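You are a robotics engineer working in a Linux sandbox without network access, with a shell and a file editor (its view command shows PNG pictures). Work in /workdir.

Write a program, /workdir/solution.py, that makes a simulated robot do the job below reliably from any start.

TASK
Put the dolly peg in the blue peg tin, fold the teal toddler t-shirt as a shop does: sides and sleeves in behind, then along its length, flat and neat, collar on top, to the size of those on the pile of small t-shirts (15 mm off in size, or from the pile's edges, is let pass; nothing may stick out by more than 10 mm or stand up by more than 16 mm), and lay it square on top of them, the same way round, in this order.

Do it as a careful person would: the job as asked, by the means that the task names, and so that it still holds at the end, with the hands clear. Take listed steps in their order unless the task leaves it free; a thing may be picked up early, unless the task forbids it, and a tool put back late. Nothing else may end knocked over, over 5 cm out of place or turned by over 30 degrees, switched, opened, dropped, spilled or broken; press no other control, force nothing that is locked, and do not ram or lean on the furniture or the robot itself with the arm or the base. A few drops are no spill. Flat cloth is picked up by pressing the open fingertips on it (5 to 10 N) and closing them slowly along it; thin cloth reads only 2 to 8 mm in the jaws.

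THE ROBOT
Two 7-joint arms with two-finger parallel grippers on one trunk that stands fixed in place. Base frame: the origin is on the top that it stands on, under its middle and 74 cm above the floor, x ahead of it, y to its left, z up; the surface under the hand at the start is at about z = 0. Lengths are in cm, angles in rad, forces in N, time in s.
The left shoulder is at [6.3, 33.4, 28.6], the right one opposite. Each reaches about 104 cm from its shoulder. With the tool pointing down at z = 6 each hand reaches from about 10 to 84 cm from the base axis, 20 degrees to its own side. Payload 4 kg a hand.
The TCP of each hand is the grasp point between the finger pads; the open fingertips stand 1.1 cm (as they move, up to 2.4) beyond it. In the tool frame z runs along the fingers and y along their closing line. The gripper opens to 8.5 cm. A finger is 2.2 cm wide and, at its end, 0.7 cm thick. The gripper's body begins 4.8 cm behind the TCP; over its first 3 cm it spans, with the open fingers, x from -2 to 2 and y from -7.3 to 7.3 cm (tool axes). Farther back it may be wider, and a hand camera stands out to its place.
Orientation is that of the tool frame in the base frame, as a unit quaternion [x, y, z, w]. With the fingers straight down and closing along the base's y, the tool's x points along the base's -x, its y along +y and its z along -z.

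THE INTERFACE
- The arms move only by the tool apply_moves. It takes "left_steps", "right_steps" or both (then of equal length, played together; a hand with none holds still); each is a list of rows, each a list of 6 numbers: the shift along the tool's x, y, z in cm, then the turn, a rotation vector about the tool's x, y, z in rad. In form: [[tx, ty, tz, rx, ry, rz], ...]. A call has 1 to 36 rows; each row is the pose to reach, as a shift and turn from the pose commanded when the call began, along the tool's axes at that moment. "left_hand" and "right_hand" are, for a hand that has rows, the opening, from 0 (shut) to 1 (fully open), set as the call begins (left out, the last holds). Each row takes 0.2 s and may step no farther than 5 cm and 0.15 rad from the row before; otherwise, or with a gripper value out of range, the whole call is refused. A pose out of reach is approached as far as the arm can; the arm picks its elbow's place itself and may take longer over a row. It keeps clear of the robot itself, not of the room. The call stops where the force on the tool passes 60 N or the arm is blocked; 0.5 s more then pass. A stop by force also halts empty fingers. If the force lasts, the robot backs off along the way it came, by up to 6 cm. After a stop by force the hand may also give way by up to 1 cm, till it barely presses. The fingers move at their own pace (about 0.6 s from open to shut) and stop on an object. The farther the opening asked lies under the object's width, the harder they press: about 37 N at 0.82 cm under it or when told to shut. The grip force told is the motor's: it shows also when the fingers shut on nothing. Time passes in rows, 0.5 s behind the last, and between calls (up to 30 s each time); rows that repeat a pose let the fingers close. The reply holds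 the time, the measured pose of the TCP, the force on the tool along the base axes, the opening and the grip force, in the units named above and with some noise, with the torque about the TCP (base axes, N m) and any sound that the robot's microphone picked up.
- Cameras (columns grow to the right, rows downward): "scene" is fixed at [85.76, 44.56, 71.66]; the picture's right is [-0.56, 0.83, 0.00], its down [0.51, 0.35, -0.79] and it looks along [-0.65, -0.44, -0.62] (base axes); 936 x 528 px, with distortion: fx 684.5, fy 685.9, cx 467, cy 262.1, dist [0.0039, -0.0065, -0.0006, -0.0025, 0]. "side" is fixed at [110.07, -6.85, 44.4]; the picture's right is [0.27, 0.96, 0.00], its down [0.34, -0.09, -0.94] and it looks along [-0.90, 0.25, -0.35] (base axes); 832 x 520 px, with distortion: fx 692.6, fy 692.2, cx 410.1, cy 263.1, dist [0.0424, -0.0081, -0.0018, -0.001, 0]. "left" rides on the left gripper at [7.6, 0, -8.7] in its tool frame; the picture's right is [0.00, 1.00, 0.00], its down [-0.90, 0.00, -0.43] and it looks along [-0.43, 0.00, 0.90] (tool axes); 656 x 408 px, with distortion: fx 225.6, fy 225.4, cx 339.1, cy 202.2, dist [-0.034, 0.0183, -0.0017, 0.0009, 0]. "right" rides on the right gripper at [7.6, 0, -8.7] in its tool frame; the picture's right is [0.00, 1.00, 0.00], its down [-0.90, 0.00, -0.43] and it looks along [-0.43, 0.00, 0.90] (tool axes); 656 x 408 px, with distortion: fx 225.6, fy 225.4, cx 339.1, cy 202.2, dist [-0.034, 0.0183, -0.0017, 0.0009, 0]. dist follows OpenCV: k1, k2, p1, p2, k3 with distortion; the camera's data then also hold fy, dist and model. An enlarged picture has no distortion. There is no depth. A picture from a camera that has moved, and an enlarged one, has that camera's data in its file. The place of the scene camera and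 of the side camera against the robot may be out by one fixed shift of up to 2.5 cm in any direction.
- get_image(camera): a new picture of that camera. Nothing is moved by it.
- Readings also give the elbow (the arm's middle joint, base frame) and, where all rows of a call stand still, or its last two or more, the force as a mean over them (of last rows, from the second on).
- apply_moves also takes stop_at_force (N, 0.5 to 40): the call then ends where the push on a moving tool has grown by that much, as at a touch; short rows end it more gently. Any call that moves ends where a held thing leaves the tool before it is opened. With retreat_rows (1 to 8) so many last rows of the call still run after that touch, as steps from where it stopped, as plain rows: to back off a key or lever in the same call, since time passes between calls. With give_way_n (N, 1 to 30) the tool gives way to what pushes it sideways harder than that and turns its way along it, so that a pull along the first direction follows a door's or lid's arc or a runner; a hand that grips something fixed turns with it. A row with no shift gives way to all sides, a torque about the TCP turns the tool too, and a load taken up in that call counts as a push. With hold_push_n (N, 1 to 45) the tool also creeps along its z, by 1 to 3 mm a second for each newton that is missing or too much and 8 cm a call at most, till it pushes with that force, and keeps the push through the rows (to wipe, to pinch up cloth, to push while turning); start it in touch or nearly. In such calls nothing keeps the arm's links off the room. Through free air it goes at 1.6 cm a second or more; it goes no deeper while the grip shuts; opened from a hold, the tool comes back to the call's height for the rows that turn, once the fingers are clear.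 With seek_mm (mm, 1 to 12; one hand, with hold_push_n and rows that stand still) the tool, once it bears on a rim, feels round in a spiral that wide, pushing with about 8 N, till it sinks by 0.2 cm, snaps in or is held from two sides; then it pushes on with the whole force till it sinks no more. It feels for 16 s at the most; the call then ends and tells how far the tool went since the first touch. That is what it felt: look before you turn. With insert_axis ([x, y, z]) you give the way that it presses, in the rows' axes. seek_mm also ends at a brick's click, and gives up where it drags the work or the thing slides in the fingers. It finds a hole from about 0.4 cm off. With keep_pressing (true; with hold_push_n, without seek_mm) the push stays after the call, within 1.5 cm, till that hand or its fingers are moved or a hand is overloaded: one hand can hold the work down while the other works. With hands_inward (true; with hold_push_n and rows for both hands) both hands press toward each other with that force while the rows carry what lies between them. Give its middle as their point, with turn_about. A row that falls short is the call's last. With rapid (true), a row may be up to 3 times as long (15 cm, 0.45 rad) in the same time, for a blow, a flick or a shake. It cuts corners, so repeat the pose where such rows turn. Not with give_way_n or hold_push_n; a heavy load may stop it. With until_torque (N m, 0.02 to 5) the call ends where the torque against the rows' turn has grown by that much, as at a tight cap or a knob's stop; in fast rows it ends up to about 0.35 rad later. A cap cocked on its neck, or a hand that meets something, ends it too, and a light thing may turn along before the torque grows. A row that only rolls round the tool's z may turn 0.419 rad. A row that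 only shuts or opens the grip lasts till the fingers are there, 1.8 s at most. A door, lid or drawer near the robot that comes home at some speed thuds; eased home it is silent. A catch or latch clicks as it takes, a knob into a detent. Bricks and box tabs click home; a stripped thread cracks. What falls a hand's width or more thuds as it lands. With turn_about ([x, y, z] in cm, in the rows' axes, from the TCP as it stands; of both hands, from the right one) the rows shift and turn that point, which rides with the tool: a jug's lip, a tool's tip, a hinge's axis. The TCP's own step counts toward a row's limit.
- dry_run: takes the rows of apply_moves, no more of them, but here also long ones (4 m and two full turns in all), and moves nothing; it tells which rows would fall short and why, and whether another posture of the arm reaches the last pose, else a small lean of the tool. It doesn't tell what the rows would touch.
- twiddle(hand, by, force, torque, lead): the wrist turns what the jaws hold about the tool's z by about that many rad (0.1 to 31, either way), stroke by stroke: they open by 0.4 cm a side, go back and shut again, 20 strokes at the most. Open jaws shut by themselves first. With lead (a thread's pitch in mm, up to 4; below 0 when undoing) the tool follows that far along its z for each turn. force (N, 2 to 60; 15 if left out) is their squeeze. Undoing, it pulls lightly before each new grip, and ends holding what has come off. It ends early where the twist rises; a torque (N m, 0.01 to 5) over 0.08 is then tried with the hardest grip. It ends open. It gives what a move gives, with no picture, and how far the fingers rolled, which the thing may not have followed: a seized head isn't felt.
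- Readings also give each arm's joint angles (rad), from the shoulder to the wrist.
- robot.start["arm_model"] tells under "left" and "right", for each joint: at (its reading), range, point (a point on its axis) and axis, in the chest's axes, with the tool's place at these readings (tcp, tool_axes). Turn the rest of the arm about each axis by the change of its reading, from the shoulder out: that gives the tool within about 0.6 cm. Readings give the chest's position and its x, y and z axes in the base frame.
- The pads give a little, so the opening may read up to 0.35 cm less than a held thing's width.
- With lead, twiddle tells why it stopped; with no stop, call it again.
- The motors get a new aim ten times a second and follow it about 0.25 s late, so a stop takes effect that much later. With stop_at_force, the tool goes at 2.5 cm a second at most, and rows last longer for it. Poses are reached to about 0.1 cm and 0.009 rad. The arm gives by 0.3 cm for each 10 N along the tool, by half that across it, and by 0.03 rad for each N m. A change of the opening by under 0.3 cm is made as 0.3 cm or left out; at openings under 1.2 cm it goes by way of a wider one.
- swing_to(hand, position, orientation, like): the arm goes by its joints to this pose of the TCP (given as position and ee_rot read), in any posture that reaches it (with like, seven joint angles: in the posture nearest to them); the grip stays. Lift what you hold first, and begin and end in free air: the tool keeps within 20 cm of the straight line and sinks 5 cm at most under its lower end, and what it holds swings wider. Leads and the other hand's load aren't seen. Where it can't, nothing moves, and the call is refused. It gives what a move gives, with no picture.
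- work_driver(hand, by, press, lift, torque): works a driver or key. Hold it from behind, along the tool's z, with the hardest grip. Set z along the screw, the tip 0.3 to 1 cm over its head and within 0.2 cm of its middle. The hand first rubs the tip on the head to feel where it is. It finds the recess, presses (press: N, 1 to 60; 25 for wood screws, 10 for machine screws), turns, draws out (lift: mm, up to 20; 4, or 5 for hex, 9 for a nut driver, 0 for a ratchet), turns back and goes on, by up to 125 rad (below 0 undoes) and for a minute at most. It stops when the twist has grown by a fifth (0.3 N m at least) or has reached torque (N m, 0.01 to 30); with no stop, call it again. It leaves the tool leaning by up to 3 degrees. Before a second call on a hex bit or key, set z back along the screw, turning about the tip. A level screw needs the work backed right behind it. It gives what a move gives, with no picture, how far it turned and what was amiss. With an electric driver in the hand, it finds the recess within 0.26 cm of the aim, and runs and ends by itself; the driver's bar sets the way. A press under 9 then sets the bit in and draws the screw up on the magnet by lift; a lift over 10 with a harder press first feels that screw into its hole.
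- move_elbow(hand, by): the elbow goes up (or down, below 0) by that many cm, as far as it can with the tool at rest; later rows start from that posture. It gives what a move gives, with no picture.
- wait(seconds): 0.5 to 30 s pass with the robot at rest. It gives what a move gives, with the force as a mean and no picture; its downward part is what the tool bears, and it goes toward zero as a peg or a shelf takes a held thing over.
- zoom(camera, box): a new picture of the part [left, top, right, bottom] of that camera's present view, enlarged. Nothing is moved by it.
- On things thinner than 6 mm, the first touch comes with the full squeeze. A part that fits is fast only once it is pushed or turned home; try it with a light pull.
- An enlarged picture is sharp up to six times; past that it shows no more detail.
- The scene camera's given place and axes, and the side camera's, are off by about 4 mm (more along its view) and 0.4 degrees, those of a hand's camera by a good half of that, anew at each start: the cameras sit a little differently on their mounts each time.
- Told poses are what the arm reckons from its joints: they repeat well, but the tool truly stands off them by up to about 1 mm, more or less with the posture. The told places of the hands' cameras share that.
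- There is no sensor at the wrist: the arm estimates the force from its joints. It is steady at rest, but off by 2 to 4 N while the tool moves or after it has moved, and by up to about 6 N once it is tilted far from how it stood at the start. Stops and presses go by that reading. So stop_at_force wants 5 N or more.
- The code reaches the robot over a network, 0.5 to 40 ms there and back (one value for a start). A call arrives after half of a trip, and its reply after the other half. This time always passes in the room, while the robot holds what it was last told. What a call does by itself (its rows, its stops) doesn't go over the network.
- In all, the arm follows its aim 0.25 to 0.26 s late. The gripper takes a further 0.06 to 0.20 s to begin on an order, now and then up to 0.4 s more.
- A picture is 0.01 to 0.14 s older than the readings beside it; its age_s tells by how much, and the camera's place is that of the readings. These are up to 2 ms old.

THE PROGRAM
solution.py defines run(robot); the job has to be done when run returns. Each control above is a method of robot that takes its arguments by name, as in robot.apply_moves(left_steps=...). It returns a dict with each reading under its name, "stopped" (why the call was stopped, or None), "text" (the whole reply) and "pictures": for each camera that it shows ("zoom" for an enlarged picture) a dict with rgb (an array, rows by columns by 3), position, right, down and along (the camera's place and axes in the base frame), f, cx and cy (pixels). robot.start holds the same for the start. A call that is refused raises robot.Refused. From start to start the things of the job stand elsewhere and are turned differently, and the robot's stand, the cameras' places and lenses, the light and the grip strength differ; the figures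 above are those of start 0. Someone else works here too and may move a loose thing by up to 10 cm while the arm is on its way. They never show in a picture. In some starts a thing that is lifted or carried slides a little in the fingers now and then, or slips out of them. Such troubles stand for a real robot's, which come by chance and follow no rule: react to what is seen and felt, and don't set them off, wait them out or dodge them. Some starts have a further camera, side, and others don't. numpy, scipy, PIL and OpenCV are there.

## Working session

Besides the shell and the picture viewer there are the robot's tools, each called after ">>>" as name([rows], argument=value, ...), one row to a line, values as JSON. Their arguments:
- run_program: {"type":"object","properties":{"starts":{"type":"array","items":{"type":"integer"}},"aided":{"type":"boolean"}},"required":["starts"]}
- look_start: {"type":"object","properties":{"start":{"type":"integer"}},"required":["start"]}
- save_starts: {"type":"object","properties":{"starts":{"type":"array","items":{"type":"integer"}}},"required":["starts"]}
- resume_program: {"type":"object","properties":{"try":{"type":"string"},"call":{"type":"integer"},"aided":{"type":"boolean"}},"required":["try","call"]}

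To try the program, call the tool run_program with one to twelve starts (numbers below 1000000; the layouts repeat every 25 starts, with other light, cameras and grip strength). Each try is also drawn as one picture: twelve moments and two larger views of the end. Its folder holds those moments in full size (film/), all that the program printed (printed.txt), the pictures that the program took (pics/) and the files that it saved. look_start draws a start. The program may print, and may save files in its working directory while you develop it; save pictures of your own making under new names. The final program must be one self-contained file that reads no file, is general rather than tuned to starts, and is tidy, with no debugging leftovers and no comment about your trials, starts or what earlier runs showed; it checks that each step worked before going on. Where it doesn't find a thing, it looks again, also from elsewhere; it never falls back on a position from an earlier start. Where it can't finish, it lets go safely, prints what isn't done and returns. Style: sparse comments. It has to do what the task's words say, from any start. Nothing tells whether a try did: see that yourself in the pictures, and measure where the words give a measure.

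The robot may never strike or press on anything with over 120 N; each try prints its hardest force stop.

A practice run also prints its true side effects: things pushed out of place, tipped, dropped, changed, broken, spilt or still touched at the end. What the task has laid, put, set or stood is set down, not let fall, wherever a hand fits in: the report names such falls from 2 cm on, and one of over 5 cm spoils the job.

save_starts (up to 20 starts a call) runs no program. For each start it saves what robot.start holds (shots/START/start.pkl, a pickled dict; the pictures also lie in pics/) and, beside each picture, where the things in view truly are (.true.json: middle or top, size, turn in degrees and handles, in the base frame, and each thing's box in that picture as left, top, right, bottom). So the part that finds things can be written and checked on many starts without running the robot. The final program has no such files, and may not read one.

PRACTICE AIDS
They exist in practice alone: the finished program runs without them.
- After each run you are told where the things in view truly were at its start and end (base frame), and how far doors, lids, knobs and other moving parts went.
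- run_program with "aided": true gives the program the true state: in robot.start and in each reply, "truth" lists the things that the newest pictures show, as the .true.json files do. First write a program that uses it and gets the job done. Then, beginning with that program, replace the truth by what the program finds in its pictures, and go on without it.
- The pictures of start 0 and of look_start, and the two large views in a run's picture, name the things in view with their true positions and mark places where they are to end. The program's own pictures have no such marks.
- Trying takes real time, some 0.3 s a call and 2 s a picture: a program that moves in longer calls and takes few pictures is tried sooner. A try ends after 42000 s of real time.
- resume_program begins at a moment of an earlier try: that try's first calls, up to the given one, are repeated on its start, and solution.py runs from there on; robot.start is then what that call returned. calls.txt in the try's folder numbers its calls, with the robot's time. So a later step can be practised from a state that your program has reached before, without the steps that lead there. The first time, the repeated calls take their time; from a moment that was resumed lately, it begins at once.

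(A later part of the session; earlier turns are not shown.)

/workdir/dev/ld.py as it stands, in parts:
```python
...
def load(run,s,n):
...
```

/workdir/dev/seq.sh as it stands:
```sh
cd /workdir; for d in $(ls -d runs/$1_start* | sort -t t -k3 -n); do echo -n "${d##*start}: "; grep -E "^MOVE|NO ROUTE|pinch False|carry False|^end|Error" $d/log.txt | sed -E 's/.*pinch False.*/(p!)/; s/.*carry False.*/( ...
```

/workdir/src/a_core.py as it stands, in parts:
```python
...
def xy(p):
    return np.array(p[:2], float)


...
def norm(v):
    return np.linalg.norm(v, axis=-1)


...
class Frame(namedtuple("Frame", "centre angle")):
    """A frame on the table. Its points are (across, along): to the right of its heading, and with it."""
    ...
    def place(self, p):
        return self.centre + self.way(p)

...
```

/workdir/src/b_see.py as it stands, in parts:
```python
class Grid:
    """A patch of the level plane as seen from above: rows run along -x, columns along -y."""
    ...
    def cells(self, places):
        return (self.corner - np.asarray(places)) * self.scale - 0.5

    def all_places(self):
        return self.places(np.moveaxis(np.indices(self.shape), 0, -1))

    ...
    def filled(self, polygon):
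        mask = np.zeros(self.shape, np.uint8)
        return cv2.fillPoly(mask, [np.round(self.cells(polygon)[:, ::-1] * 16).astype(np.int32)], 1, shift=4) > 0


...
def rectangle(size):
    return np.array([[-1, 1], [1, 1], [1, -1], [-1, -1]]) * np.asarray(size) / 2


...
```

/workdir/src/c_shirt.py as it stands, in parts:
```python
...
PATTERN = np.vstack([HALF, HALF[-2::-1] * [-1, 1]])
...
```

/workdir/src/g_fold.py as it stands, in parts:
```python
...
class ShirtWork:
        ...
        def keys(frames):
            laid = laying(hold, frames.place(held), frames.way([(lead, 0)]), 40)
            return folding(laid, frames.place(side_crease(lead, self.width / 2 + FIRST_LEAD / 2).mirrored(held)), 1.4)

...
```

```bash
cd /workdir; sh dev/seq.sh 037 | cut -c1-330; cat dev/pick.py; cat dev/stat.py | head -50
```

```text
550: kite kite hung kite hung cuffs open open open open open open open open open open side strip packet stacked kite kite hung cuffs open open open side strip packet stacked end 6604 The peg is in the tin and the t-shirt lies folded on the pil
551: kite hung cuffs open open side open side kite hung open open cuffs open open open open open open cuffs open open open open side open side strip packet stacked end 6490 The peg is in the tin and the t-shirt lies folded on the pil
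553: kite hung cuffs open open side strip packet stacked end 2618 Not finished (the tin could not be put back): the t-shirt is
555: NR kite kite hung open side (c!) open open side strip packet NR kite hung cuffs open open open side open open side open open open open side open open kite hung open side strip packet stacked end 6989 Not finished (dev limit): the t-shirt is not neatly folded o
557: kite hung cuffs open open open open open open open open open open side strip NR NR packet stacked kite hung cuffs kite hung cuffs kite hung cuffs open side strip packet stacked end 7140 The peg is in the tin and the t-shirt lies folded on the pil
560: kite kite hung side strip open kite kite hung cuffs open side strip NR NR packet stacked end 4067 The peg is in the tin and the t-shirt lies folded on the pil
561: kite NR kite kite hung kite hung cuffs open open open open open open side side strip packet stacked NR kite (p!) NR kite (p!) NR kite NR kite hung kite kite kite hung kite hung cuffs open open open open open open end 6737 Not finished (dev limit): the t-shirt is not neatly folded o
564: kite hung cuffs open open side (c!) open open open open open open open open side open open side open side side side open cuffs open side open side strip packet stacked stacked end 6881 The peg is in the tin and the t-shirt lies folded on the pil
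566: kite hung cuffs open open NR kite hung open open open side NR open NR open open open open open open NR NR cuffs open open side open side strip packet stacked end 6053 The peg is in the tin and the t-shirt lies folded on the pil
567: kite hung cuffs kite hung cuffs open open open open open side strip NR packet stacked kite kite hung open open open side open open side side strip packet end 6258 Not finished (the pile is not found): the t-shirt is not nea
569: kite hung cuffs kite hung cuffs open open open open open open open open open open open open open side strip NR packet stacked kite kite hung kite hung cuffs open side kite hung cuffs end 6946 Not finished (dev limit): the t-shirt is not neatly folded o
570: kite kite hung side strip packet stacked end 2660 The peg is in the tin and the t-shirt lies folded on the pil
import sys,glob,cv2,numpy as np,re
# pick.py RUN width cols  start:n,start:n,... | stage
run=sys.argv[1]; w=int(sys.argv[2]); k=int(sys.argv[3]); fs=[]
for a in sys.argv[4].split(','):
    if ':' in a:
        s,n=a.split(':'); fs+=glob.glob(f'/workdir/runs/{run}_start{s}/top{n}_*.jpg')
    else: fs+=sorted(glob.glob(f'/workdir/runs/{run}_start*/top*_{a}.jpg'),key=lambda f:[int(x) for x in re.findall(r'\d+',f)])
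ims=[]
for f in fs:
    im=cv2.resize(cv2.imread(f),(w,w),interpolation=cv2.INTER_AREA); t=re.search(r'start(\d+)',f).group(1)+' '+f.split('/top')[1][:-4]
    cv2.putText(im,t,(3,w-6),0,.5,(0,0,0),3); cv2.putText(im,t,(3,w-6),0,.5,(0,255,255),1); ims.append(im)
while len(ims)%k: ims.append(ims[0]*0)
cv2.imwrite('/workdir/v/s.jpg',np.vstack([np.hstack(ims[i:i+k]) for i in range(0,len(ims),k)]),[1,90])
import sys,glob,re,ast,numpy as np
run=sys.argv[1]; mode=sys.argv[2] if len(sys.argv)>2 else 'pm'
for d in sorted(glob.glob(f'/workdir/runs/{run}_start*'),key=lambda d:int(d.split('start')[1])):
    L=open(d+'/log.txt').read().split('\n'); print(d.split('start')[1],L[0][8:].replace("'",''))
    P=[];M=[];mv='';st=''
    for i,l in enumerate(L):
        if l.startswith('MOVE'): mv=l[5:]
        m=re.search(r' pinch (True|False) (\{.*?\})',l)
        if m and mv not in('kite','hung','cuffs'):
            q=ast.literal_eval(m.group(2)); w=dict(zip(('left','right'),re.findall(r' w([\d.]+) ',l))); F=dict(zip(('left','right'),re.findall(r'F\[[^\]]*, ([-\d.]+)\]',l)))
            P.append(f"{mv[:3]}{'' if m.group(1)=='True' else '!'}"+'/'.join(f"{w[s]}" +(f"(l{np.hypot(*q[s][4:]):.2f} F{float(F[s]):.0f})" if 'F' in mode else '') for s in q))
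        m=re.search(r'SEE \d+ (\w+)',l)
        if m:
            st=m.group(1); blk='\n'.join(L[i:i+6]); top=re.search(r'top ([\d.]+)',blk); top=top.group(1) if top else ''
            sz=re.search(r'size (\[.*?\]) ragged ([\d.]+)',blk); lie=re.search(r'crease ([-\d.]+) ([-\d.]+) misfit ([\d.]+)',blk)
            if st=='side': M.append(f'side {(float(lie.group(1))+90)%180-90:.0f}° {lie.group(2)} m{lie.group(3)} t{top}')
            if st in('strip','packet','stacked'): M.append(f'{st} {sz.group(1)} r{sz.group(2)} t{top}')
            if st=='stacked':
                c=np.array(ast.literal_eval(re.search(r'vs pile (\[\[.*\]\])',blk).group(1))); M[-1]+=f' off {c.mean(0).round(1).tolist()} max {np.abs(c).max()}'
        if 'thickness' in l: M.append('H'+re.sub(r' +(thickness|median) ','/',l))
    M=[m for i,m in enumerate(M) if i==0 or m!=M[i-1]]
    if 'p' in mode: print('   ',' '.join(P))
    if 'm' in mode: print('   ',' | '.join(M).replace(', ',','))
```

```bash
cd /workdir; python3 dev/pick.py 037 400 4 550:13,550:14,550:18,550:19,555:21,555:22,566:9,566:10,566:21,566:22,567:24,567:25,551:26,551:27,551:10,551:11
```

```text
(no output)
```

View /workdir/v/s.jpg

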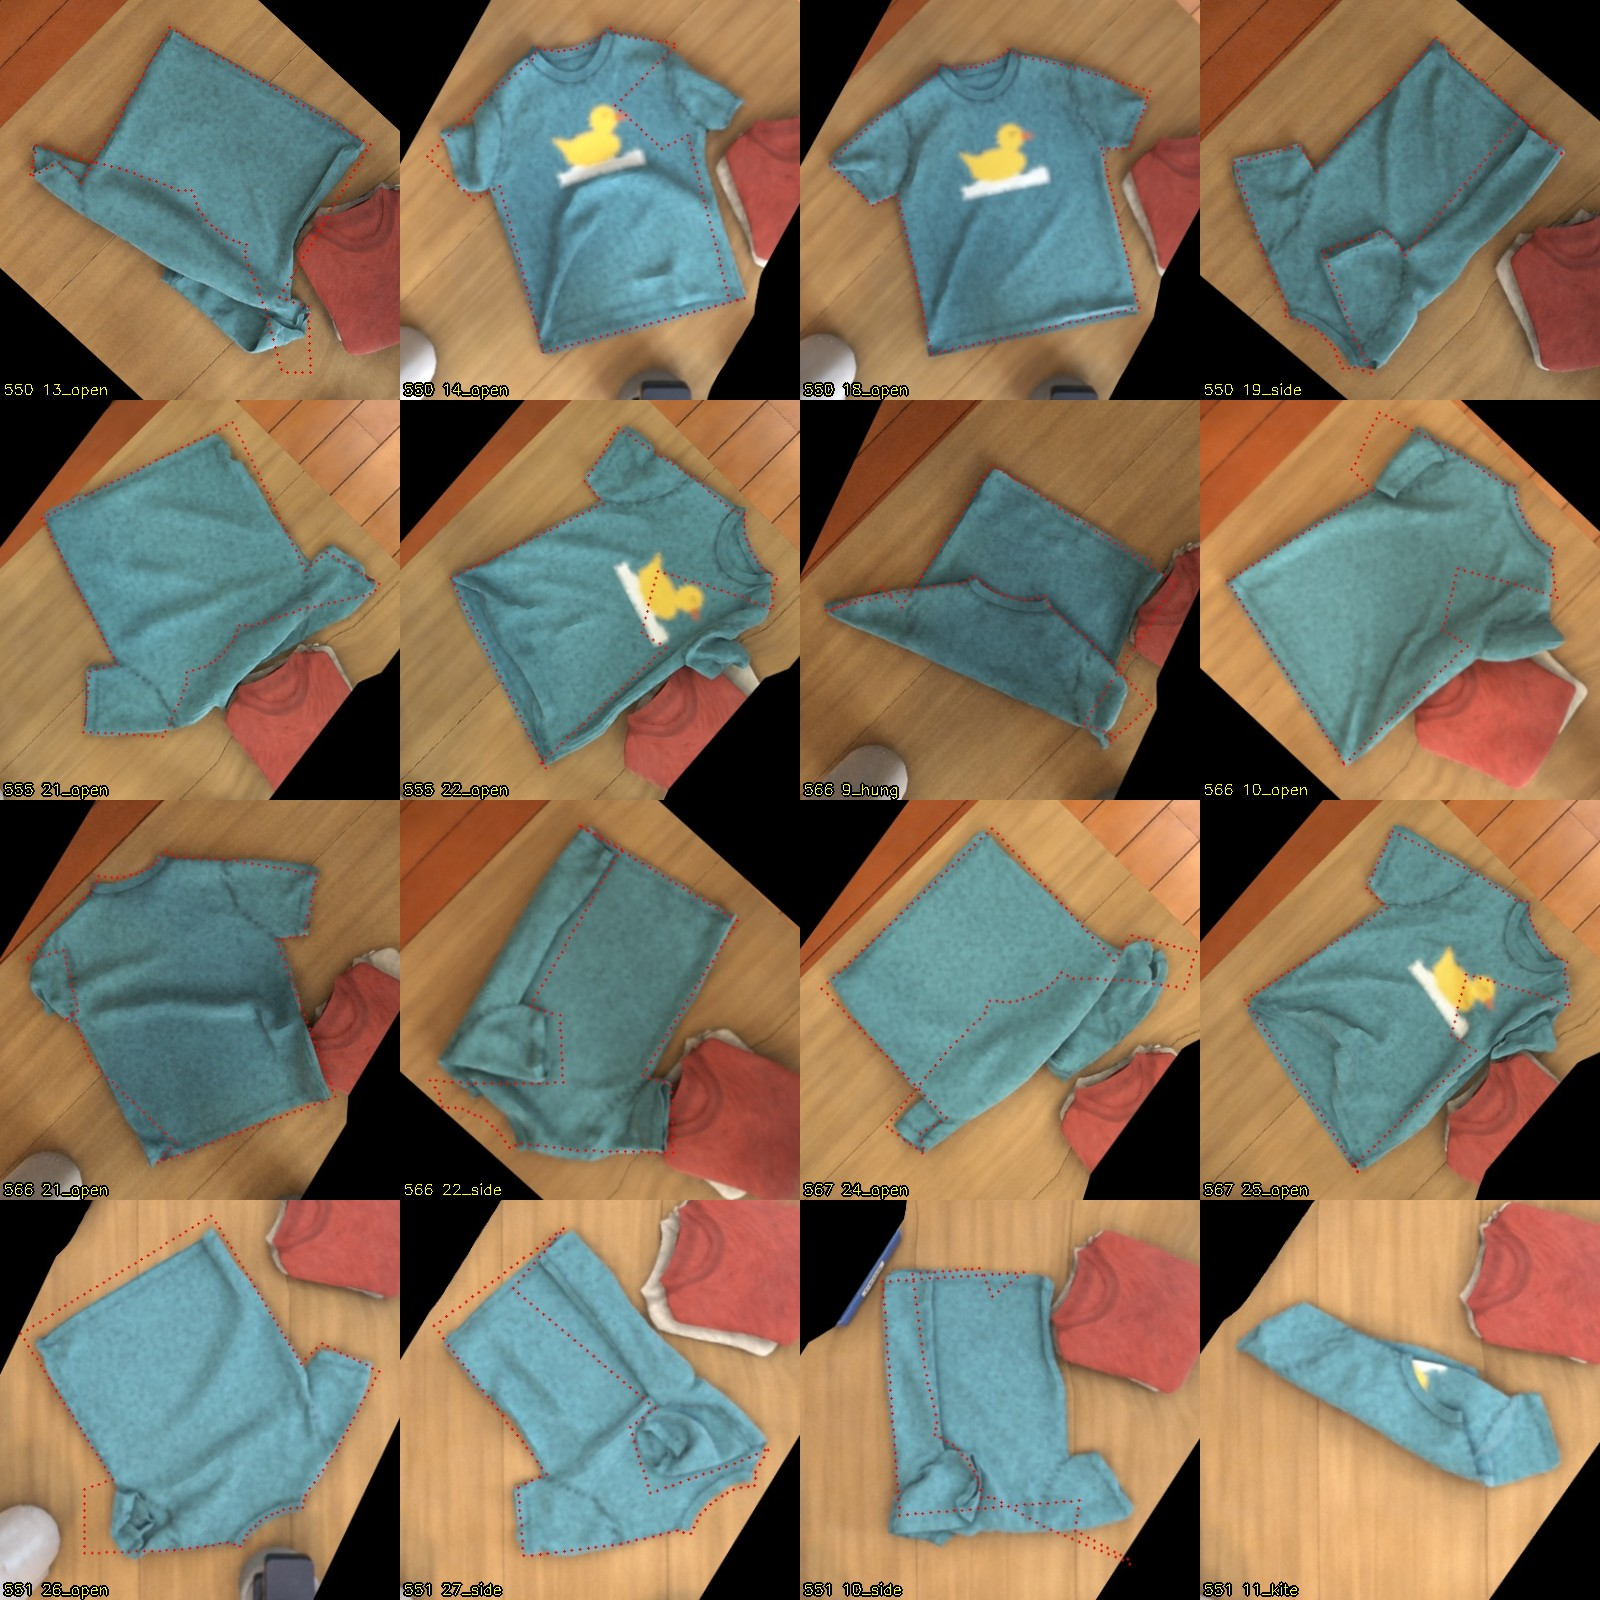

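```bash
cd /workdir; cat dev/mock.py; cat dev/mockall.sh; ls dev; ls shots | tr '\n' ' '
```

```text
import sys,os,pickle,time; sys.path.insert(0,'/workdir'); sys.path.insert(0,'/workdir/dev')
import numpy as np,cv2,math,glob
from scipy.spatial.transform import Rotation as Rot
exec(''.join(open(f).read() for f in sorted(glob.glob('/workdir/src/[a-y]_*.py'))))
ROOMS=pickle.load(open('/workdir/dev/rooms.pkl','rb'))
def log(*a):
    if 'reach' in a[0] or ' tin' in a[0]: print(*a)
def show(*a): pass
def tru(b): return {}
def fm(a,n=1): return np.round(a,n).tolist()
def keep(*a): pass
def relief(p,grid,levels):
    h=np.full(grid.shape,6.0); M=relief.M; M.nrel=getattr(M,'nrel',0)+1
    if M.nrel==1: h[np.abs(M.pile.local(grid.all_places())[...,0])>6]=7.5
    return h
TEAL=(115,170,175)
KINDS=[f'arm{i}' for i in range(5,18)]+[f'body{i}' for i in range(7,18)]+[f'own{i}' for i in range(10,18)]+[f'room{i}' for i in range(10,18)]+['near','far','wrist','out','elbow','twist','lean']
def kind(j): return 'cross' if j==0 else 'LR'[(j-1)//47]+':'+KINDS[(j-1)%47]
def layers(frame,crease):
    p=dense(PATTERN,0.5); b=crease.beyond(p)[:,None]; n=along(crease.angle); on=p-b*n
    out=[]
    for m,q in ((b[:,0]<0,p),(b[:,0]>0,crease.mirrored(p))):
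        if m.any():
            k=int(np.argmax(m&~np.roll(m,1))); out.append(frame.place(np.roll(q,-k,0)[np.roll(m,-k)]))
    return out
class Mock:
    class Refused(Exception): pass
    def __init__(s,n):
        s.start=pickle.load(open(f'/workdir/shots/{n}/start.pkl','rb')); s.room=ROOMS[n]; T=s.room['truth']
        s.st=dict(s.start); s.st['text']=''; s.st['stopped']=None; s.ncall=0; s.worst=0; s.worker=None
        F=lambda t,a=0:Frame(xy(T[t]['centre']),math.radians(T[t]['yaw']+a))
        s.tin,s.pile,s.peg=F('blue peg tin'),F('folded red t-shirt',90),F('dolly peg'); s.cloth=[s.room['heap']]; s.cz=0.5; s.print=None; s.pegz=1; s.q={}
        s.pegheld=None; s.tinheld=None; s.tinpath=[]
        if "notin" in sys.argv: s.tin=Frame(np.array([200.,0]),0)
    def rep(s,**k): s.ncall+=1; return dict(s.st,**k)
    def setp(s,h,p,r,q7=None):
        s.st[h+'_position']=[float(v) for v in p]; s.st[h+'_ee_rot']=list(r.as_quat())
        if q7 is not None: s.st[h+'_joint angles']=[0]*6+[q7]
        b=s.worker.bot; keep=b.last; b.last=s.st; q=b.measured(h); b.last=keep
        s.st[h+'_joint angles']=[0]*6+[SIGN[h]*float(b.arm[h].twist(q))]; s.q[h]=q
    def swing_to(s,hand,position,orientation,like):
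        if s.st['time']>25: print('   SWING',hand,np.round(position))
        s.setp(hand,np.array(position),Rot.from_quat(orientation),like[6]); s.st['time']+=6; return s.rep()
    def apply_moves(s,**k):
        hs=[h for h in SIDES if h+'_steps' in k]; n=len(k[hs[0]+'_steps']); assert 1<=n<=36 and all(len(k[h+'_steps'])==n for h in hs)
        assert all(h in hs for h in SIDES if h+'_hand' in k)
        base={h:(np.array(s.st[h+'_position']),Rot.from_quat(s.st[h+'_ee_rot'])) for h in hs}
        for h in hs:
            if h+'_hand' in k:
                w=k[h+'_hand']*8.5; s.st[h+'_width']=max(.3,w)
                if w>1 and s.tinheld and s.tinheld[0]==h: s.tinheld=None; print('   tin at',s.tin.centre.round(1),round(s.tin.angle,2))
                if w==0 and 1.7<s.q[h][2]<2.4 and norm(s.q[h][:2]-s.tin.centre)<9:
                    g=Frame(s.q[h][:2],s.q[h][3]); s.tinheld=(h,g.local(s.tin.centre),s.tin.angle-g.angle); print('   tin gripped at',s.tin.local(g.centre).round(1))
                if abs(w-0.9)<.01: s.st[h+'_width']=1.3; s.pegheld=h; print('   peg off',(s.peg.local(s.q[h][:2])).round(2))
                elif s.pegheld==h: s.pegheld=None; s.peg=Frame(s.q[h][:2],s.q[h][3]); print('   peg in tin at',s.tin.local(s.peg.centre).round(1),round(wrap(s.peg.angle-s.tin.angle),2))
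        P=[]
        for i in range(n):
            for h in hs:
                r=np.array(k[h+'_steps'][i]); prev=np.array(k[h+'_steps'][i-1]) if i else np.zeros(6)
                a=(Rot.from_rotvec(prev[3:]).inv()*Rot.from_rotvec(r[3:])).magnitude()
                assert np.linalg.norm(r[:3]-prev[:3])<=5 and a<=.15,(prev,r,a)
                s.setp(h,base[h][0]+base[h][1].apply(r[:3]),base[h][1]*Rot.from_rotvec(r[3:]))
            P.append([s.q[h] for h in SIDES])
            if s.tinheld:
                h,c,a=s.tinheld; g=Frame(s.q[h][:2],s.q[h][3]); s.peg=s.tin=Frame(g.place(c),g.angle+a); s.tinpath.append((s.tin,s.q[h][2]))
        f=s.worker.planner.faults(np.array(P))
        if f.max()>3 and s.st['time']>0 and not s.tinheld and not (s.worker.room.tin and min(norm(q[:2]-s.tin.centre) for q in P[-1])<9):
            i,j=np.unravel_index(f.argmax(),f.shape); print('   FAULT',round(f.max(),1),kind(j),np.round(P[i],1).tolist())
        s.st['time']=round(s.st['time']+.2*n+.5,2); return s.rep()
    def dry_run(s,**k): return s.rep(text='every row is in reach')
    def cam(s,h):
        p,r=np.array(s.st[h+'_position']),Rot.from_quat(s.st[h+'_ee_rot'])
        return dict(position=p+r.apply([7.6,0,-8.7]),right=r.apply([0,1,0]),down=r.apply(unit([-.9,0,-.43])),along=r.apply(unit([-.43,0,.9])),f=225.6,cx=339.1,cy=202.2)
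    def polys(s):
        yield s.room['top'],0,(200,158,104)
        for o in s.room['others']: yield o,1,(40,40,40)
        yield s.tin.place(rectangle((8,15))),3.2,(60,85,150)
        yield s.pile.place([(-8.6,-9.5),(8.6,-9.5),(8.6,7.5),(4.8,9.5),(-4.8,9.5),(-8.6,7.5)]),3.2,(190,90,80)
        if not s.pegheld:
            if norm(s.peg.centre-s.tin.centre)>4: yield s.peg.place(rectangle((2.6,10.2))),1,(140,110,73)
            yield s.peg.place(rectangle((1.4,9))),1,(235,190,125); yield s.peg.place([(-.17,-4.5),(.17,-4.5),(.17,1),(-.17,1)]),1,(90,70,46)
        for c in s.cloth: yield c,s.cz,TEAL
        if s.print is not None: yield s.print,s.cz,(240,240,235)
    def draw(s,pic):
        im=np.zeros((408,656,3),np.uint8); im[:]=(150,75,40)
        for poly,z,col in s.polys():
            poly=dense(np.asarray(poly),1.0); uv=project(pic,np.c_[poly,np.full(len(poly),z)+(s.worker.room.ground(poly) if z==.5 else 0)]); uv=uv[np.isfinite(uv).all(1)]
            if len(uv)>2: cv2.fillPoly(im,[np.clip(uv*8,-3e4,3e4).astype(np.int32)],col,cv2.LINE_AA,3)
        pic['rgb']=im; return pic
    def get_image(s,camera): return s.rep(pictures={camera:s.draw(s.cam(camera))})
    def zoom(s,camera,box):
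        p=s.cam(camera); k=min(656/(box[2]-box[0]),408/(box[3]-box[1]))
        p.update(f=p['f']*k,cx=328+(p['cx']-(box[0]+box[2])/2)*k,cy=204+(p['cy']-(box[1]+box[3])/2)*k)
        return s.rep(pictures={'zoom':s.draw(p)})
def trial(n,seed=0,peg=True):
    M=Mock(n); relief.M=M; rng=np.random.default_rng(seed); W=Worker(M); M.worker=W; ims=[]; t0=time.time()
    for h in SIDES: M.q[h]=W.bot.cmd[h]
    handle=W.handle; got={}
    def h2(routes,*a):
        r=handle(routes,*a); got['r']=r[0]; return r
    W.handle=h2; pat=W.pat
    def p2(*a):
        ok=pat(*a)
        if not ok: print('  pat: NO ROUTE')
        return ok
    W.pat=p2
    class SW(ShirtWork):
        hung=0
        def moves(self,stage,keys,frames,middle,costs=0.0):
            self.planner.tried.clear(); r=super().moves(stage,keys,frames,middle,costs)
            if not r:
                print(f'  {stage}: NO ROUTE'); self.fails=getattr(self,'fails',0)+1
                for f,p in sorted(self.planner.tried,key=lambda t:t[0].max())[:2]:
                    i,j=np.unravel_index(f.argmax(),f.shape); print('      best',round(float(f.max()),1),kind(j),'key',i,'of',len(p),np.round(p[i],1).tolist())
                if self.fails>4: raise Trouble('stuck')
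            for m in r:
                i=int(np.argmin(np.abs(np.ravel(frames.angle)-m.frame.angle)))
                got[id(m)]=(middle,'' if np.ndim(costs)==0 else f'(ground {self.parts[1][i]-self.parts[2][i]-self.parts[3][i]:.0f} own {self.parts[2][i]:.0f} later {self.parts[3][i]:.0f})',m.cost-(costs[i] if np.ndim(costs) else 0))
            return r
        def make(self,moves,*a):
            ok=super().make(moves,*a); r=got['r']; t=time.time()-got.get('t',t0); 
            if not ok: return ok
            got['t']=time.time(); stage=r.stage; middle,parts,own=got[id(r)]
            f=Frame(r.frame.centre-r.frame.way(middle),self.angle); M.print=None; M.cz=.5; w=self.width/2
            print(f'  {stage:7s} {own:5.1f} {parts} at {f.centre.round()} {math.degrees(f.angle):4.0f} hands {r.hands} pinch lean {norm(r.poses[1,r.hands,4:]).round(2)} max {norm(r.poses[:,r.hands,4:]).max(0).round(2)} end {norm(r.poses[-2,r.hands,4:]).round(2)} {t:.1f}s')
            if stage=='kite': M.cloth=[f.place([(0,1),(8,-24),(7,-35),(0,-44),(-7,-35),(-9,-22)])]
            if stage in('hung','cuffs'):
                self.hung+=1
                if stage=='hung':
                    k=rng.choice([-1,1]); a,b=CUFF*(k,1),HEM*(-k,1); nrm=unit(left_of(b-a))*rng.choice([-1,1]); cr=Crease(heading(nrm),a@nrm)
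                    g=Frame(0,f.angle+math.pi/2-heading(nrm)); M.cloth=layers(Frame(f.centre-g.way((a+b)/2),g.angle),cr)
                else: M.cloth=layers(Frame(f.place([0,-9.7]),f.angle),Crease(math.pi/2,9.7))
            if stage=='open':
                M.cloth=[f.place(PATTERN)]
                if rng.random()<.5: M.print=f.place(rectangle((10,7))+(0,4))
            if stage=='side':
                M.cloth=layers(f,side_crease(-np.sign(middle[0]),w))
            if stage=='strip': M.cloth=[f.place(np.clip(PATTERN,(-w,-99),(w,99)))]
            if stage=='packet':
                g=Frame(f.place([0,38.3/2-19.8]),f.angle); M.cloth=[g.place(np.clip(PATTERN,(-w,19.8-self.length),(w,99)))]; M.cz=1
            if stage=='stacked':
                w,L=self.size*(.5,1); g=Frame(f.place([0,L/2-19.8]),f.angle); M.cloth=[g.place(np.clip(PATTERN,(-w,19.8-L),(w,99)))]; M.cz=5.3; M.print=g.place(rectangle((10,7))+(0,4))
            im=np.zeros(TABLE.shape+(3,),np.uint8)
            for poly,z,col in M.polys(): im[TABLE.filled(poly)]=col[::-1]
            im[self.room.to_posts<0]=255
            for h,col in zip(r.hands,[[(0,255,255),(255,0,255)][h] for h in r.hands]):
                cv2.polylines(im,[TABLE.cells(r.poses[:,h,:2])[:,::-1].astype(np.int32)],False,col,1)
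            im=im[10:,40:240].copy(); cv2.putText(im,f'{n} {stage} {r.cost:.0f}',(2,14),0,.5,(255,255,255),1); ims.append(im)
            if len(ims)>13: raise Trouble('too many')
            return ok
    try:
        shots=W.survey()
        if peg: PegWork(W).run(shots)
        else: M.peg=M.tin; W.locate('tin',find_tin)
        T=TinWork(PegWork(W)); mv=T.move
        def mv2(r):
            M.tinpath=[]; mv(r); im=np.zeros(TABLE.shape+(3,),np.uint8)
            for poly,z,col in M.polys(): im[TABLE.filled(poly)]=col[::-1]
            im[W.room.to_posts<0]=255
            for f,z in M.tinpath[::3]: cv2.polylines(im,[TABLE.cells(f.place(rectangle((8,15))))[:,::-1].astype(np.int32)],True,(0,0,255) if z>3.5 else (0,255,255),1)
            im=im[10:,20:220].copy(); cv2.putText(im,f'{n} tin',(2,14),0,.5,(255,255,255),1); ims.append(im)
        T.move=mv2
        if 'tinonly' in sys.argv:
            t=time.time(); T.set_aside(); print('   cpu',time.time()-t); M.cloth=[M.pile.place(rectangle((18,20)))]; M.cz=6; T.put_back()
        else: SW(W,T,shots).run()
        res='done'
    except Trouble as e: res=f'TROUBLE {e}'
    print(n,res,'calls',M.ncall,'sim',round(M.st['time']),'cpu',round(time.time()-t0),flush=True)
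    return ims
if __name__=='__main__':
    L=[int(a) for a in sys.argv[2].split(',')] if len(sys.argv)>2 and sys.argv[2]!='all' else list(ROOMS)
    for n in L:
        print('layout',n); ims=trial(n,n,'nopeg' not in sys.argv); ims=(ims+[np.zeros((170,200,3),np.uint8)]*10)[:10]
        cv2.imwrite(f'/workdir/v/m{n}.png',np.hstack(ims))
cd /workdir; export OMP_NUM_THREADS=1 OPENBLAS_NUM_THREADS=1
python3 dev/mock.py x ${1:-0,1,2,3,4,5,6,7,8,9,10,11} $3 $4 > /tmp/ma.txt 2>&1 &
python3 dev/mock.py x ${2:-12,13,14,15,16,17,19,20,21,22,23,24} $3 $4 > /tmp/mb.txt 2>&1; wait
base.py
cal.py
crop.py
dbg.py
e1.py
e2.py
e3.py
e4.py
e5.py
flop.py
geo.py
kin.py
ks.py
lay.py
ld.py
m2.py
mid.py
mk.sh
mock.py
mockall.sh
mont.py
pick.py
pilemv.py
rel.py
rooms.pkl
rooms.py
seq.sh
sheet.py
sheet2.py
sp.py
stat.py
stereo.py
sv.py
t1.py
t2.py
tinchk.py
tinstat.py
tops.py
tuck.py
0 1 10 11 12 13 14 15 16 17 18 19 2 20 21 22 23 24 3 4 5 6 7 8 9 
```

```bash
cd /workdir; cat > dev/maps.py <<'E'
import sys,pickle,glob,math,numpy as np,cv2
exec(''.join(open(f).read() for f in sorted(glob.glob('/workdir/src/[a-y]_*.py'))))
R=pickle.load(open('/workdir/dev/rooms.pkl','rb')); G=Grid((36,0),np.array([46,64]),3); ims=[]
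for n in sorted(R):
    T=R[n]['truth']; F=lambda t,a=0:Frame(xy(T[t]['centre']),math.radians(T[t]['yaw']+a))
    im=np.zeros(G.shape+(3,),np.uint8); im[G.filled(R[n]['top'])]=(104,158,200)
    for o in R[n]['others']: im[G.filled(o)]=40
    im[G.filled(R[n]['heap'])]=(175,170,115)
    p=F('folded red t-shirt',90); im[G.filled(p.place([(-9,-10),(9,-10),(9,7.5),(4.8,10),(-4.8,10),(-9,7.5)]))]=(80,90,190)
    im[G.filled(F('blue peg tin').place(rectangle((8,15))))]=(150,85,60)
    for c in ((0,0),(6.3,33.4),(6.3,-33.4)): im[norm(G.all_places()-c)<5.5]=255
    cv2.putText(im,str(n),(3,18),0,.6,(255,255,255),1); cv2.rectangle(im,(0,0),im.shape[1::-1],(90,90,90),1); ims.append(im)
    if n==0: cv2.polylines(im,[G.cells(Frame(np.array([58,-38]),0).place(PATTERN))[:,::-1].astype(np.int32)],True,(255,255,0),1)
while len(ims)%5: ims.append(ims[0]*0)
cv2.imwrite('/workdir/v/s.jpg',np.vstack([np.hstack(ims[i:i+5]) for i in range(0,len(ims),5)]),[1,85])
print(R[0]['truth'].keys()); print({k:v for k,v in R[0]['truth'].items() if 'folded' in k})
E
python3 dev/maps.py
```

```text
dict_keys(['dolly peg', 'peg tin', 'teal toddler t-shirt', 'folded red t-shirt', 'folded cream t-shirt', 'blue peg tin'])
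{'folded red t-shirt': {'name': 'folded red t-shirt', 'centre': [27.5, -19.0, 3.0], 'size': [18.0, 19.9, 2.0], 'yaw': -65.0, 'tilt': 0, 'foot_top_z': [2.0, 4.1]}, 'folded cream t-shirt': {'name': 'folded cream t-shirt', 'centre': [28.1, -19.6, 1.0], 'size': [18.0, 19.9, 2.0], 'yaw': -68.0, 'tilt': 0, 'foot_top_z': [-0.2, 2.2]}}
```

View /workdir/v/s.jpg

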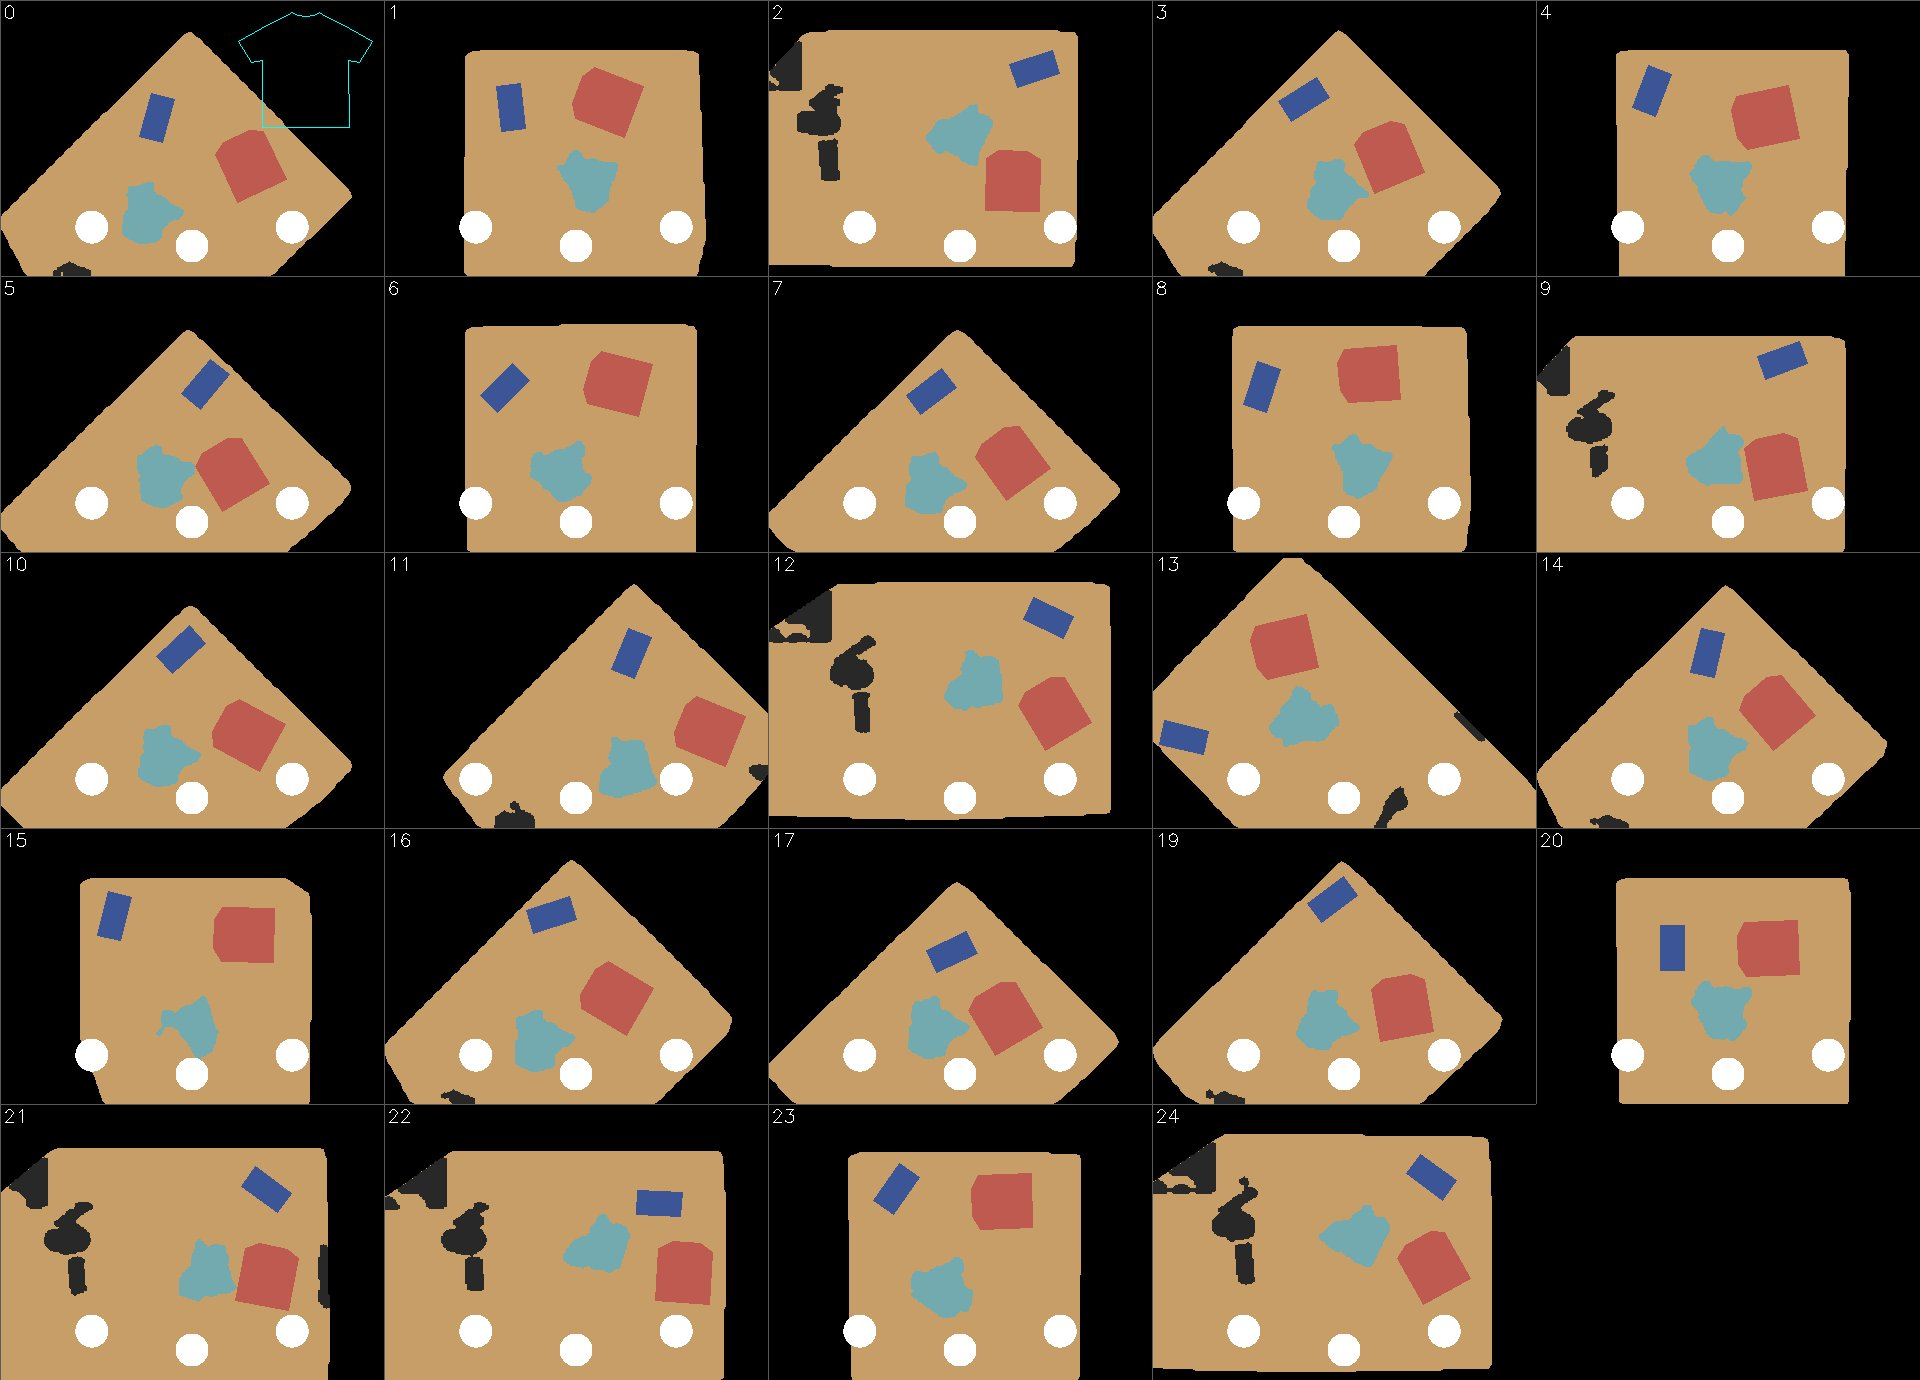

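```bash
cd /workdir; ls runs | sed 's/_start.*//' | uniq -c | tail -12 | tr '\n' ' '; echo; for r in 032 033 034 035; do sh dev/seq.sh $r | sed 's/Not finished//; s/: the t-shirt.*//; s/The peg is.*/DONE/' | cut -c1-200; echo; done; cat dev/flop.py src/v3.txt
```

```text
     12 027       1 028      12 029      12 030       1 031       1 032       1 033       1 034      12 035      12 036      12 037       1 cams337.pkl 
454: end 725 

454: end 383 

454: end 260 

475: kite hung cuffs open open side strip open side strip packet stacked end 2810 DONE
476: kite hung cuffs open side strip packet kite hung cuffs open open side (c!) side strip NR kite kite hung end 3403  (dev limit)
478: kite hung open side NR open NR kite hung cuffs open open open side (c!) side strip cuffs kite hung cuffs open open end 3900  (dev limit)
479: kite kite hung cuffs open side NR side strip packet kite kite hung open side NR open open side kite hung end 3681  (dev limit)
480: kite kite hung cuffs (c!) kite hung cuffs open open side kite hung open side kite open side (c!) kite end 3723  (dev limit)
482: end 179  (the tin is not found)
485: kite hung cuffs open open side kite hung open open cuffs open open side open side kite hung end 3819  (dev limit)
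486: kite NR kite hung kite hung open open side strip packet stacked kite hung kite hung cuffs open side strip end 3410  (dev limit)
491: kite hung cuffs open open side open cuffs open side (c!) NR kite hung cuffs open side strip packet kite end 3667  (dev limit)
492: kite hung cuffs open open (c!) cuffs open open open side strip open kite kite hung kite hung cuffs end 3627  (dev limit)
495: end 185  (the tin is not found)
497: kite hung cuffs open open side kite kite hung cuffs open open side strip NR kite hung cuffs open end 3555  (dev limit)

import sys,glob,re,ast,numpy as np,math
for run in sys.argv[1].split(','):
  for d in sorted(glob.glob(f'/workdir/runs/{run}_start*')):
    T=open(d+'/log.txt').read(); parts=re.split(r'\n(?=\[[^\n]*SEE )',T)
    def st(p):
        t=re.search(r'tee (\[\[.*?\]\]) neck (\[.*?\])',p); a=re.search(r'print (\d+)',p); l=re.search(r'lie \[(.*?)\] ([-\d]+) crease ([-\d.]+) ([-\d.]+) misfit ([\d.]+)',p)
        return t and l and dict(c=np.array(eval(t.group(1))),neck=np.array(eval(t.group(2))),pr=int(a.group(1)),cen=np.array(eval(l.group(1))),ang=float(l.group(2)),cr=float(l.group(3)),mis=float(l.group(5)),n=re.search(r'SEE (\d+)',p).group(1),stage=re.search(r'SEE \d+ (\w+)',p).group(1))
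    prev='-'
    for a,b in zip(parts[1:],parts[2:]):
        mv=re.findall(r'\nMOVE (\w+)',a); was,prev=prev,(mv or ['-'])[-1]
        if not mv or mv[-1] not in('side','open') or 'carry True' not in a: continue
        A,B=st(a),st(b)
        if not A or not B: continue
        pl=re.findall(r'pinch True (\{.*?\})(.*)',a)[-1]; P=ast.literal_eval(pl[0]); Q=ast.literal_eval(re.findall(r'carry True (\{.*?\})',a)[-1])
        W=dict(zip(('left','right'),map(float,re.findall(r' w([\d.]+) ',pl[1]))))
        who={s:int(np.argmin(np.linalg.norm(A['c'][:,:2]-P[s][:2],axis=1))) for s in P}
        if max(who.values())<2: prev='hem'; continue
        h=[s for s in who if who[s]<2]
        if not h: continue
        h=h[0]; c=[s for s in who if s!=h][0]; free=1-who[h]; an=math.radians(B['ang'])
        loc=lambda p:np.array([(p[:2]-B['cen'])@[math.sin(an),-math.cos(an)],(p[:2]-B['cen'])@[math.cos(an),math.sin(an)]])
        l=loc(B['c'][free]); miss=np.hypot(abs(l[0])-14.5,l[1]+18.5)
        cuffd=np.linalg.norm(A['c'][who[c],:2]-P[c][:2]); d0=np.linalg.norm(np.subtract(P[h][:2],P[c][:2]))
        neck=np.linalg.norm(B['neck'][:2]-B['c'][:2,:2].mean(0))
        print((re.findall(r'VAR (\S+ \S+)',a) or ['- -'])[-1].ljust(8),run,d[-3:],B['n'].rjust(2),was.ljust(5),mv[-1],'UP  ' if A['pr']>12 else 'down',h[0],f"turn {Q[h][3]-P[h][3]:5.1f} ang {B['ang']:4.0f} w {W[h]:.2f} {W[c]:.2f} cuffd {cuffd:.1f} z {A['c'][who[c],2]} d0 {d0:.1f} lean {np.hypot(*Q[c][4:]):.2f} | tuck {miss:4.1f} neck {neck:.1f} z{B['neck'][2]} mis {B['mis']}",'FLOP' if neck<34.5 else '')
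LIMIT=(24,4300)
TV=[(0,5),(0.13,5),(0.26,5),(0.26,10),(0.38,5),(0,10)]
_oof=ShirtWork.open_or_fold
def oof(self,cloth):
    lie=cloth.lie(self.catalogue); G=globals(); rng=self.__dict__.setdefault('rng',np.random.default_rng(startno()))
    if lie.misfit<1.2 and cloth.area>720:
        tips={s:self.side_tips(cloth,lie,s) for s in BOTH}
        miss={s:norm([t.point for t in tips[s]]-lie.place(CORNERS*(s,1))) for s in BOTH}
        cover={s:np.array([lie.covered(p) for p in CORNERS*(s,1)]) for s in BOTH}
        ok=[s for s in BOTH if cover[s][0]<-1 and cover[s][1]<1 and miss[s][0]<3.5]
        if ok:
            side=min(ok,key=lambda s:miss[s].max()+rng.uniform(0,1.5)); hold=hold_corners(cloth,tips[side]); span=self.span(lie,hold)
            self.n=getattr(self,'n',startno())+1; tilt,G['DRAG']=TV[self.n%len(TV)]
            lead=(-side if cloth.print_area>12 else side)*(1 if rng.random()<.7 else -1)
            held=(SIDE_RIMS[0]+EDGE_INSET*SIDE_IN+np.outer((0,span),unit(CUFF-HEM)))*(lead,1)
            way=-along(heading(SIDE_IN)+tilt)*(lead,1); depth=42-8*tilt; a0=rng.uniform(0,6.3)
            keys=lambda f:laying(hold,f.place(held),f.way([way]),depth)
            later=lambda f:self.outlook(pinching(hold_side(f,lead)))+1.5*(1+np.cos(f.angle[:,0]-a0))
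            log('VAR',tilt,DRAG,'miss',fm(miss[side]))
            done=self.make(self.lays('open',hold,[(PATTERN,1)],keys,later,(0,0))); G['DRAG']=5
            if done: return
    _oof(self,cloth)
ShirtWork.open_or_fold=oof
ShirtWork.first_fold=lambda *a:[]
```

```bash
cd /workdir; python3 dev/pick.py 037 250 8 side; python3 dev/stat.py 037 m | cut -c1-600
```

```text
550 None
    side 1° 7.6 m0.35 t2.8 | strip [17.2,38.1] r0.6 t3.3 | packet [17.6,19.9] r0.2 t3.4 | stacked [17.1,18.8] r1.3 t8.1 off [-0.9,0.1] max 2.0 | side -0° 8.9 m0.36 t2.4 | strip [17.5,38.7] r0.6 t2.6 | packet [17.9,19.7] r0.3 t3.3 | stacked [17.2,19.1] r0.9 t7.9 off [-0.5,0.4] max 1.5 | H/3.3/1.9 | H/2.8/1.9 | H/2.6/1.8
551 None
    side 5° 7.3 m1.16 t3.7 | side -74° 3.0 m1.23 t3.4 | side 6° 7.0 m0.64 t2.9 | side 3° 7.8 m0.43 t3.1 | strip [17.3,37.7] r0.7 t3.2 | packet [18.0,19.6] r0.2 t4.0 | stacked [17.7,19.6] r0.2 t7.7 off [-0.2,0.1] max 0.3 | H/3.0/2.1 | H/2.4/1.6
553 None
    side 1° 9.3 m0.30 t2.5 | strip [16.7,38.9] r0.5 t2.9 | packet [16.9,20.5] r0.2 t4.0 | stacked [16.4,19.0] r1.0 t7.6 off [-0.2,-0.4] max 1.0
555 None
    side 2° 7.3 m0.26 t3.6 | strip [16.7,38.8] r0.7 t3.4 | packet [17.2,19.8] r0.4 t3.3 | side 6° 7.0 m0.97 t5.1 | side 6° 7.6 m1.04 t4.7 | side 4° 6.8 m1.09 t5.4 | side 4° 7.6 m0.44 t3.6 | strip [16.2,38.3] r1.1 t3.7 | packet [17.1,19.6] r0.8 t5.1 | stacked [17.1,19.4] r0.9 t8.2 off [-0.6,-1.2] max 2.0
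557 None
    side 3° 9.1 m0.26 t2.4 | strip [17.3,39.2] r0.5 t3.1 | packet [17.5,20.0] r0.2 t3.5 | stacked [17.4,19.3] r0.5 t7.7 off [-0.3,-0.1] max 0.9 | H/3.2/2.1 | H/2.9/1.9 | H/2.7/1.8 | H/7.0/1.8 | side 2° 9.4 m0.30 t2.8 | strip [17.7,38.7] r1.2 t2.8 | packet [17.4,21.1] r0.3 t4.1 | stacked [17.8,19.4] r0.9 t7.7 off [-0.5,-0.1] max 1.2 | H/3.0/1.9 | H/2.3/1.6
560 None
    side 4° 9.8 m0.23 t2.2 | strip [18.0,38.6] r1.4 t3.8 | side 4° 8.2 m0.25 t2.4 | strip [17.5,39.3] r0.5 t3.4 | packet [17.8,19.8] r0.5 t4.0 | stacked [18.4,19.7] r0.2 t7.5 off [-0.2,-0.0] max 0.8 | H/3.1/1.9 | H/2.5/1.7
561 None
    side 5° 8.4 m0.20 t2.6 | side -2° 8.3 m0.36 t2.7 | strip [17.4,39.0] r0.6 t2.8 | packet [18.3,19.7] r0.6 t4.4 | stacked [21.0,19.3] r0.8 t8.9 off [-0.4,-0.4] max 2.2 | stacked [21.0,19.3] r0.8 t8.9 off [-0.4,-0.4] max 2.3 | stacked [21.1,19.3] r0.8 t8.8 off [-0.8,-0.4] max 3.1
564 None
    side -1° 9.8 m0.88 t3.5 | side 0° 7.8 m0.75 t4.5 | side 0° 8.6 m0.66 t3.2 | side 7° 9.1 m0.36 t2.9 | side -3° 8.4 m1.04 t3.3 | side 3° 8.6 m0.98 t3.6 | side -0° 9.1 m0.19 t2.3 | strip [17.6,38.8] r0.3 t2.8 | packet [17.8,19.8] r0.3 t3.4 | stacked [16.8,18.9] r0.4 t8.5 off [-0.8,-0.2] max 2.0 | stacked [17.9,19.1] r0.7 t7.2 off [-0.4,0.8] max 1.6 | H/2.9/1.9 | H/2.8/2.0 | H/2.6/1.8 | H/2.0/1.2
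566 None
    side 1° 8.1 m0.71 t5.8 | side 4° 8.6 m0.24 t2.1 | strip [16.9,39.2] r0.8 t2.6 | packet [17.6,20.6] r0.3 t3.7 | stacked [17.3,19.7] r0.4 t7.7 off [-0.4,0.4] max 0.8 | H/3.4/2.4 | H/2.8/2.0 | H/2.6/1.8 | H/2.7/2.1
567 None
    side 2° 8.4 m0.19 t2.4 | strip [17.4,38.7] r0.5 t3.7 | packet [17.2,20.0] r0.2 t4.3 | stacked [16.9,18.5] r0.4 t7.7 off [0.1,-0.0] max 1.0 | H/6.6/2.2 | H/6.7/1.7 | H/6.6/1.6 | H/6.6/1.5 | side 3° 8.4 m1.09 t3.9 | side 2° 7.1 m0.52 t4.3 | side 1° 7.6 m0.48 t7.1 | strip [17.2,37.7] r0.7 t7.0 | packet [18.3,19.6] r0.5 t6.5
569 None
    side -3° 9.9 m0.28 t2.2 | strip [17.0,39.3] r0.4 t3.1 | packet [17.1,20.2] r0.2 t3.9 | stacked [16.9,18.9] r1.6 t7.6 off [-0.1,-1.5] max 2.5 | side -1° 9.2 m1.41 t3.7
570 None
    side 2° 8.0 m0.20 t2.3 | strip [16.7,39.1] r0.5 t2.8 | packet [17.1,20.3] r0.2 t4.2 | stacked [18.0,19.5] r0.9 t7.7 off [0.0,0.2] max 0.9 | H/3.4/2.3 | H/2.9/2.1 | H/2.7/2.0
```

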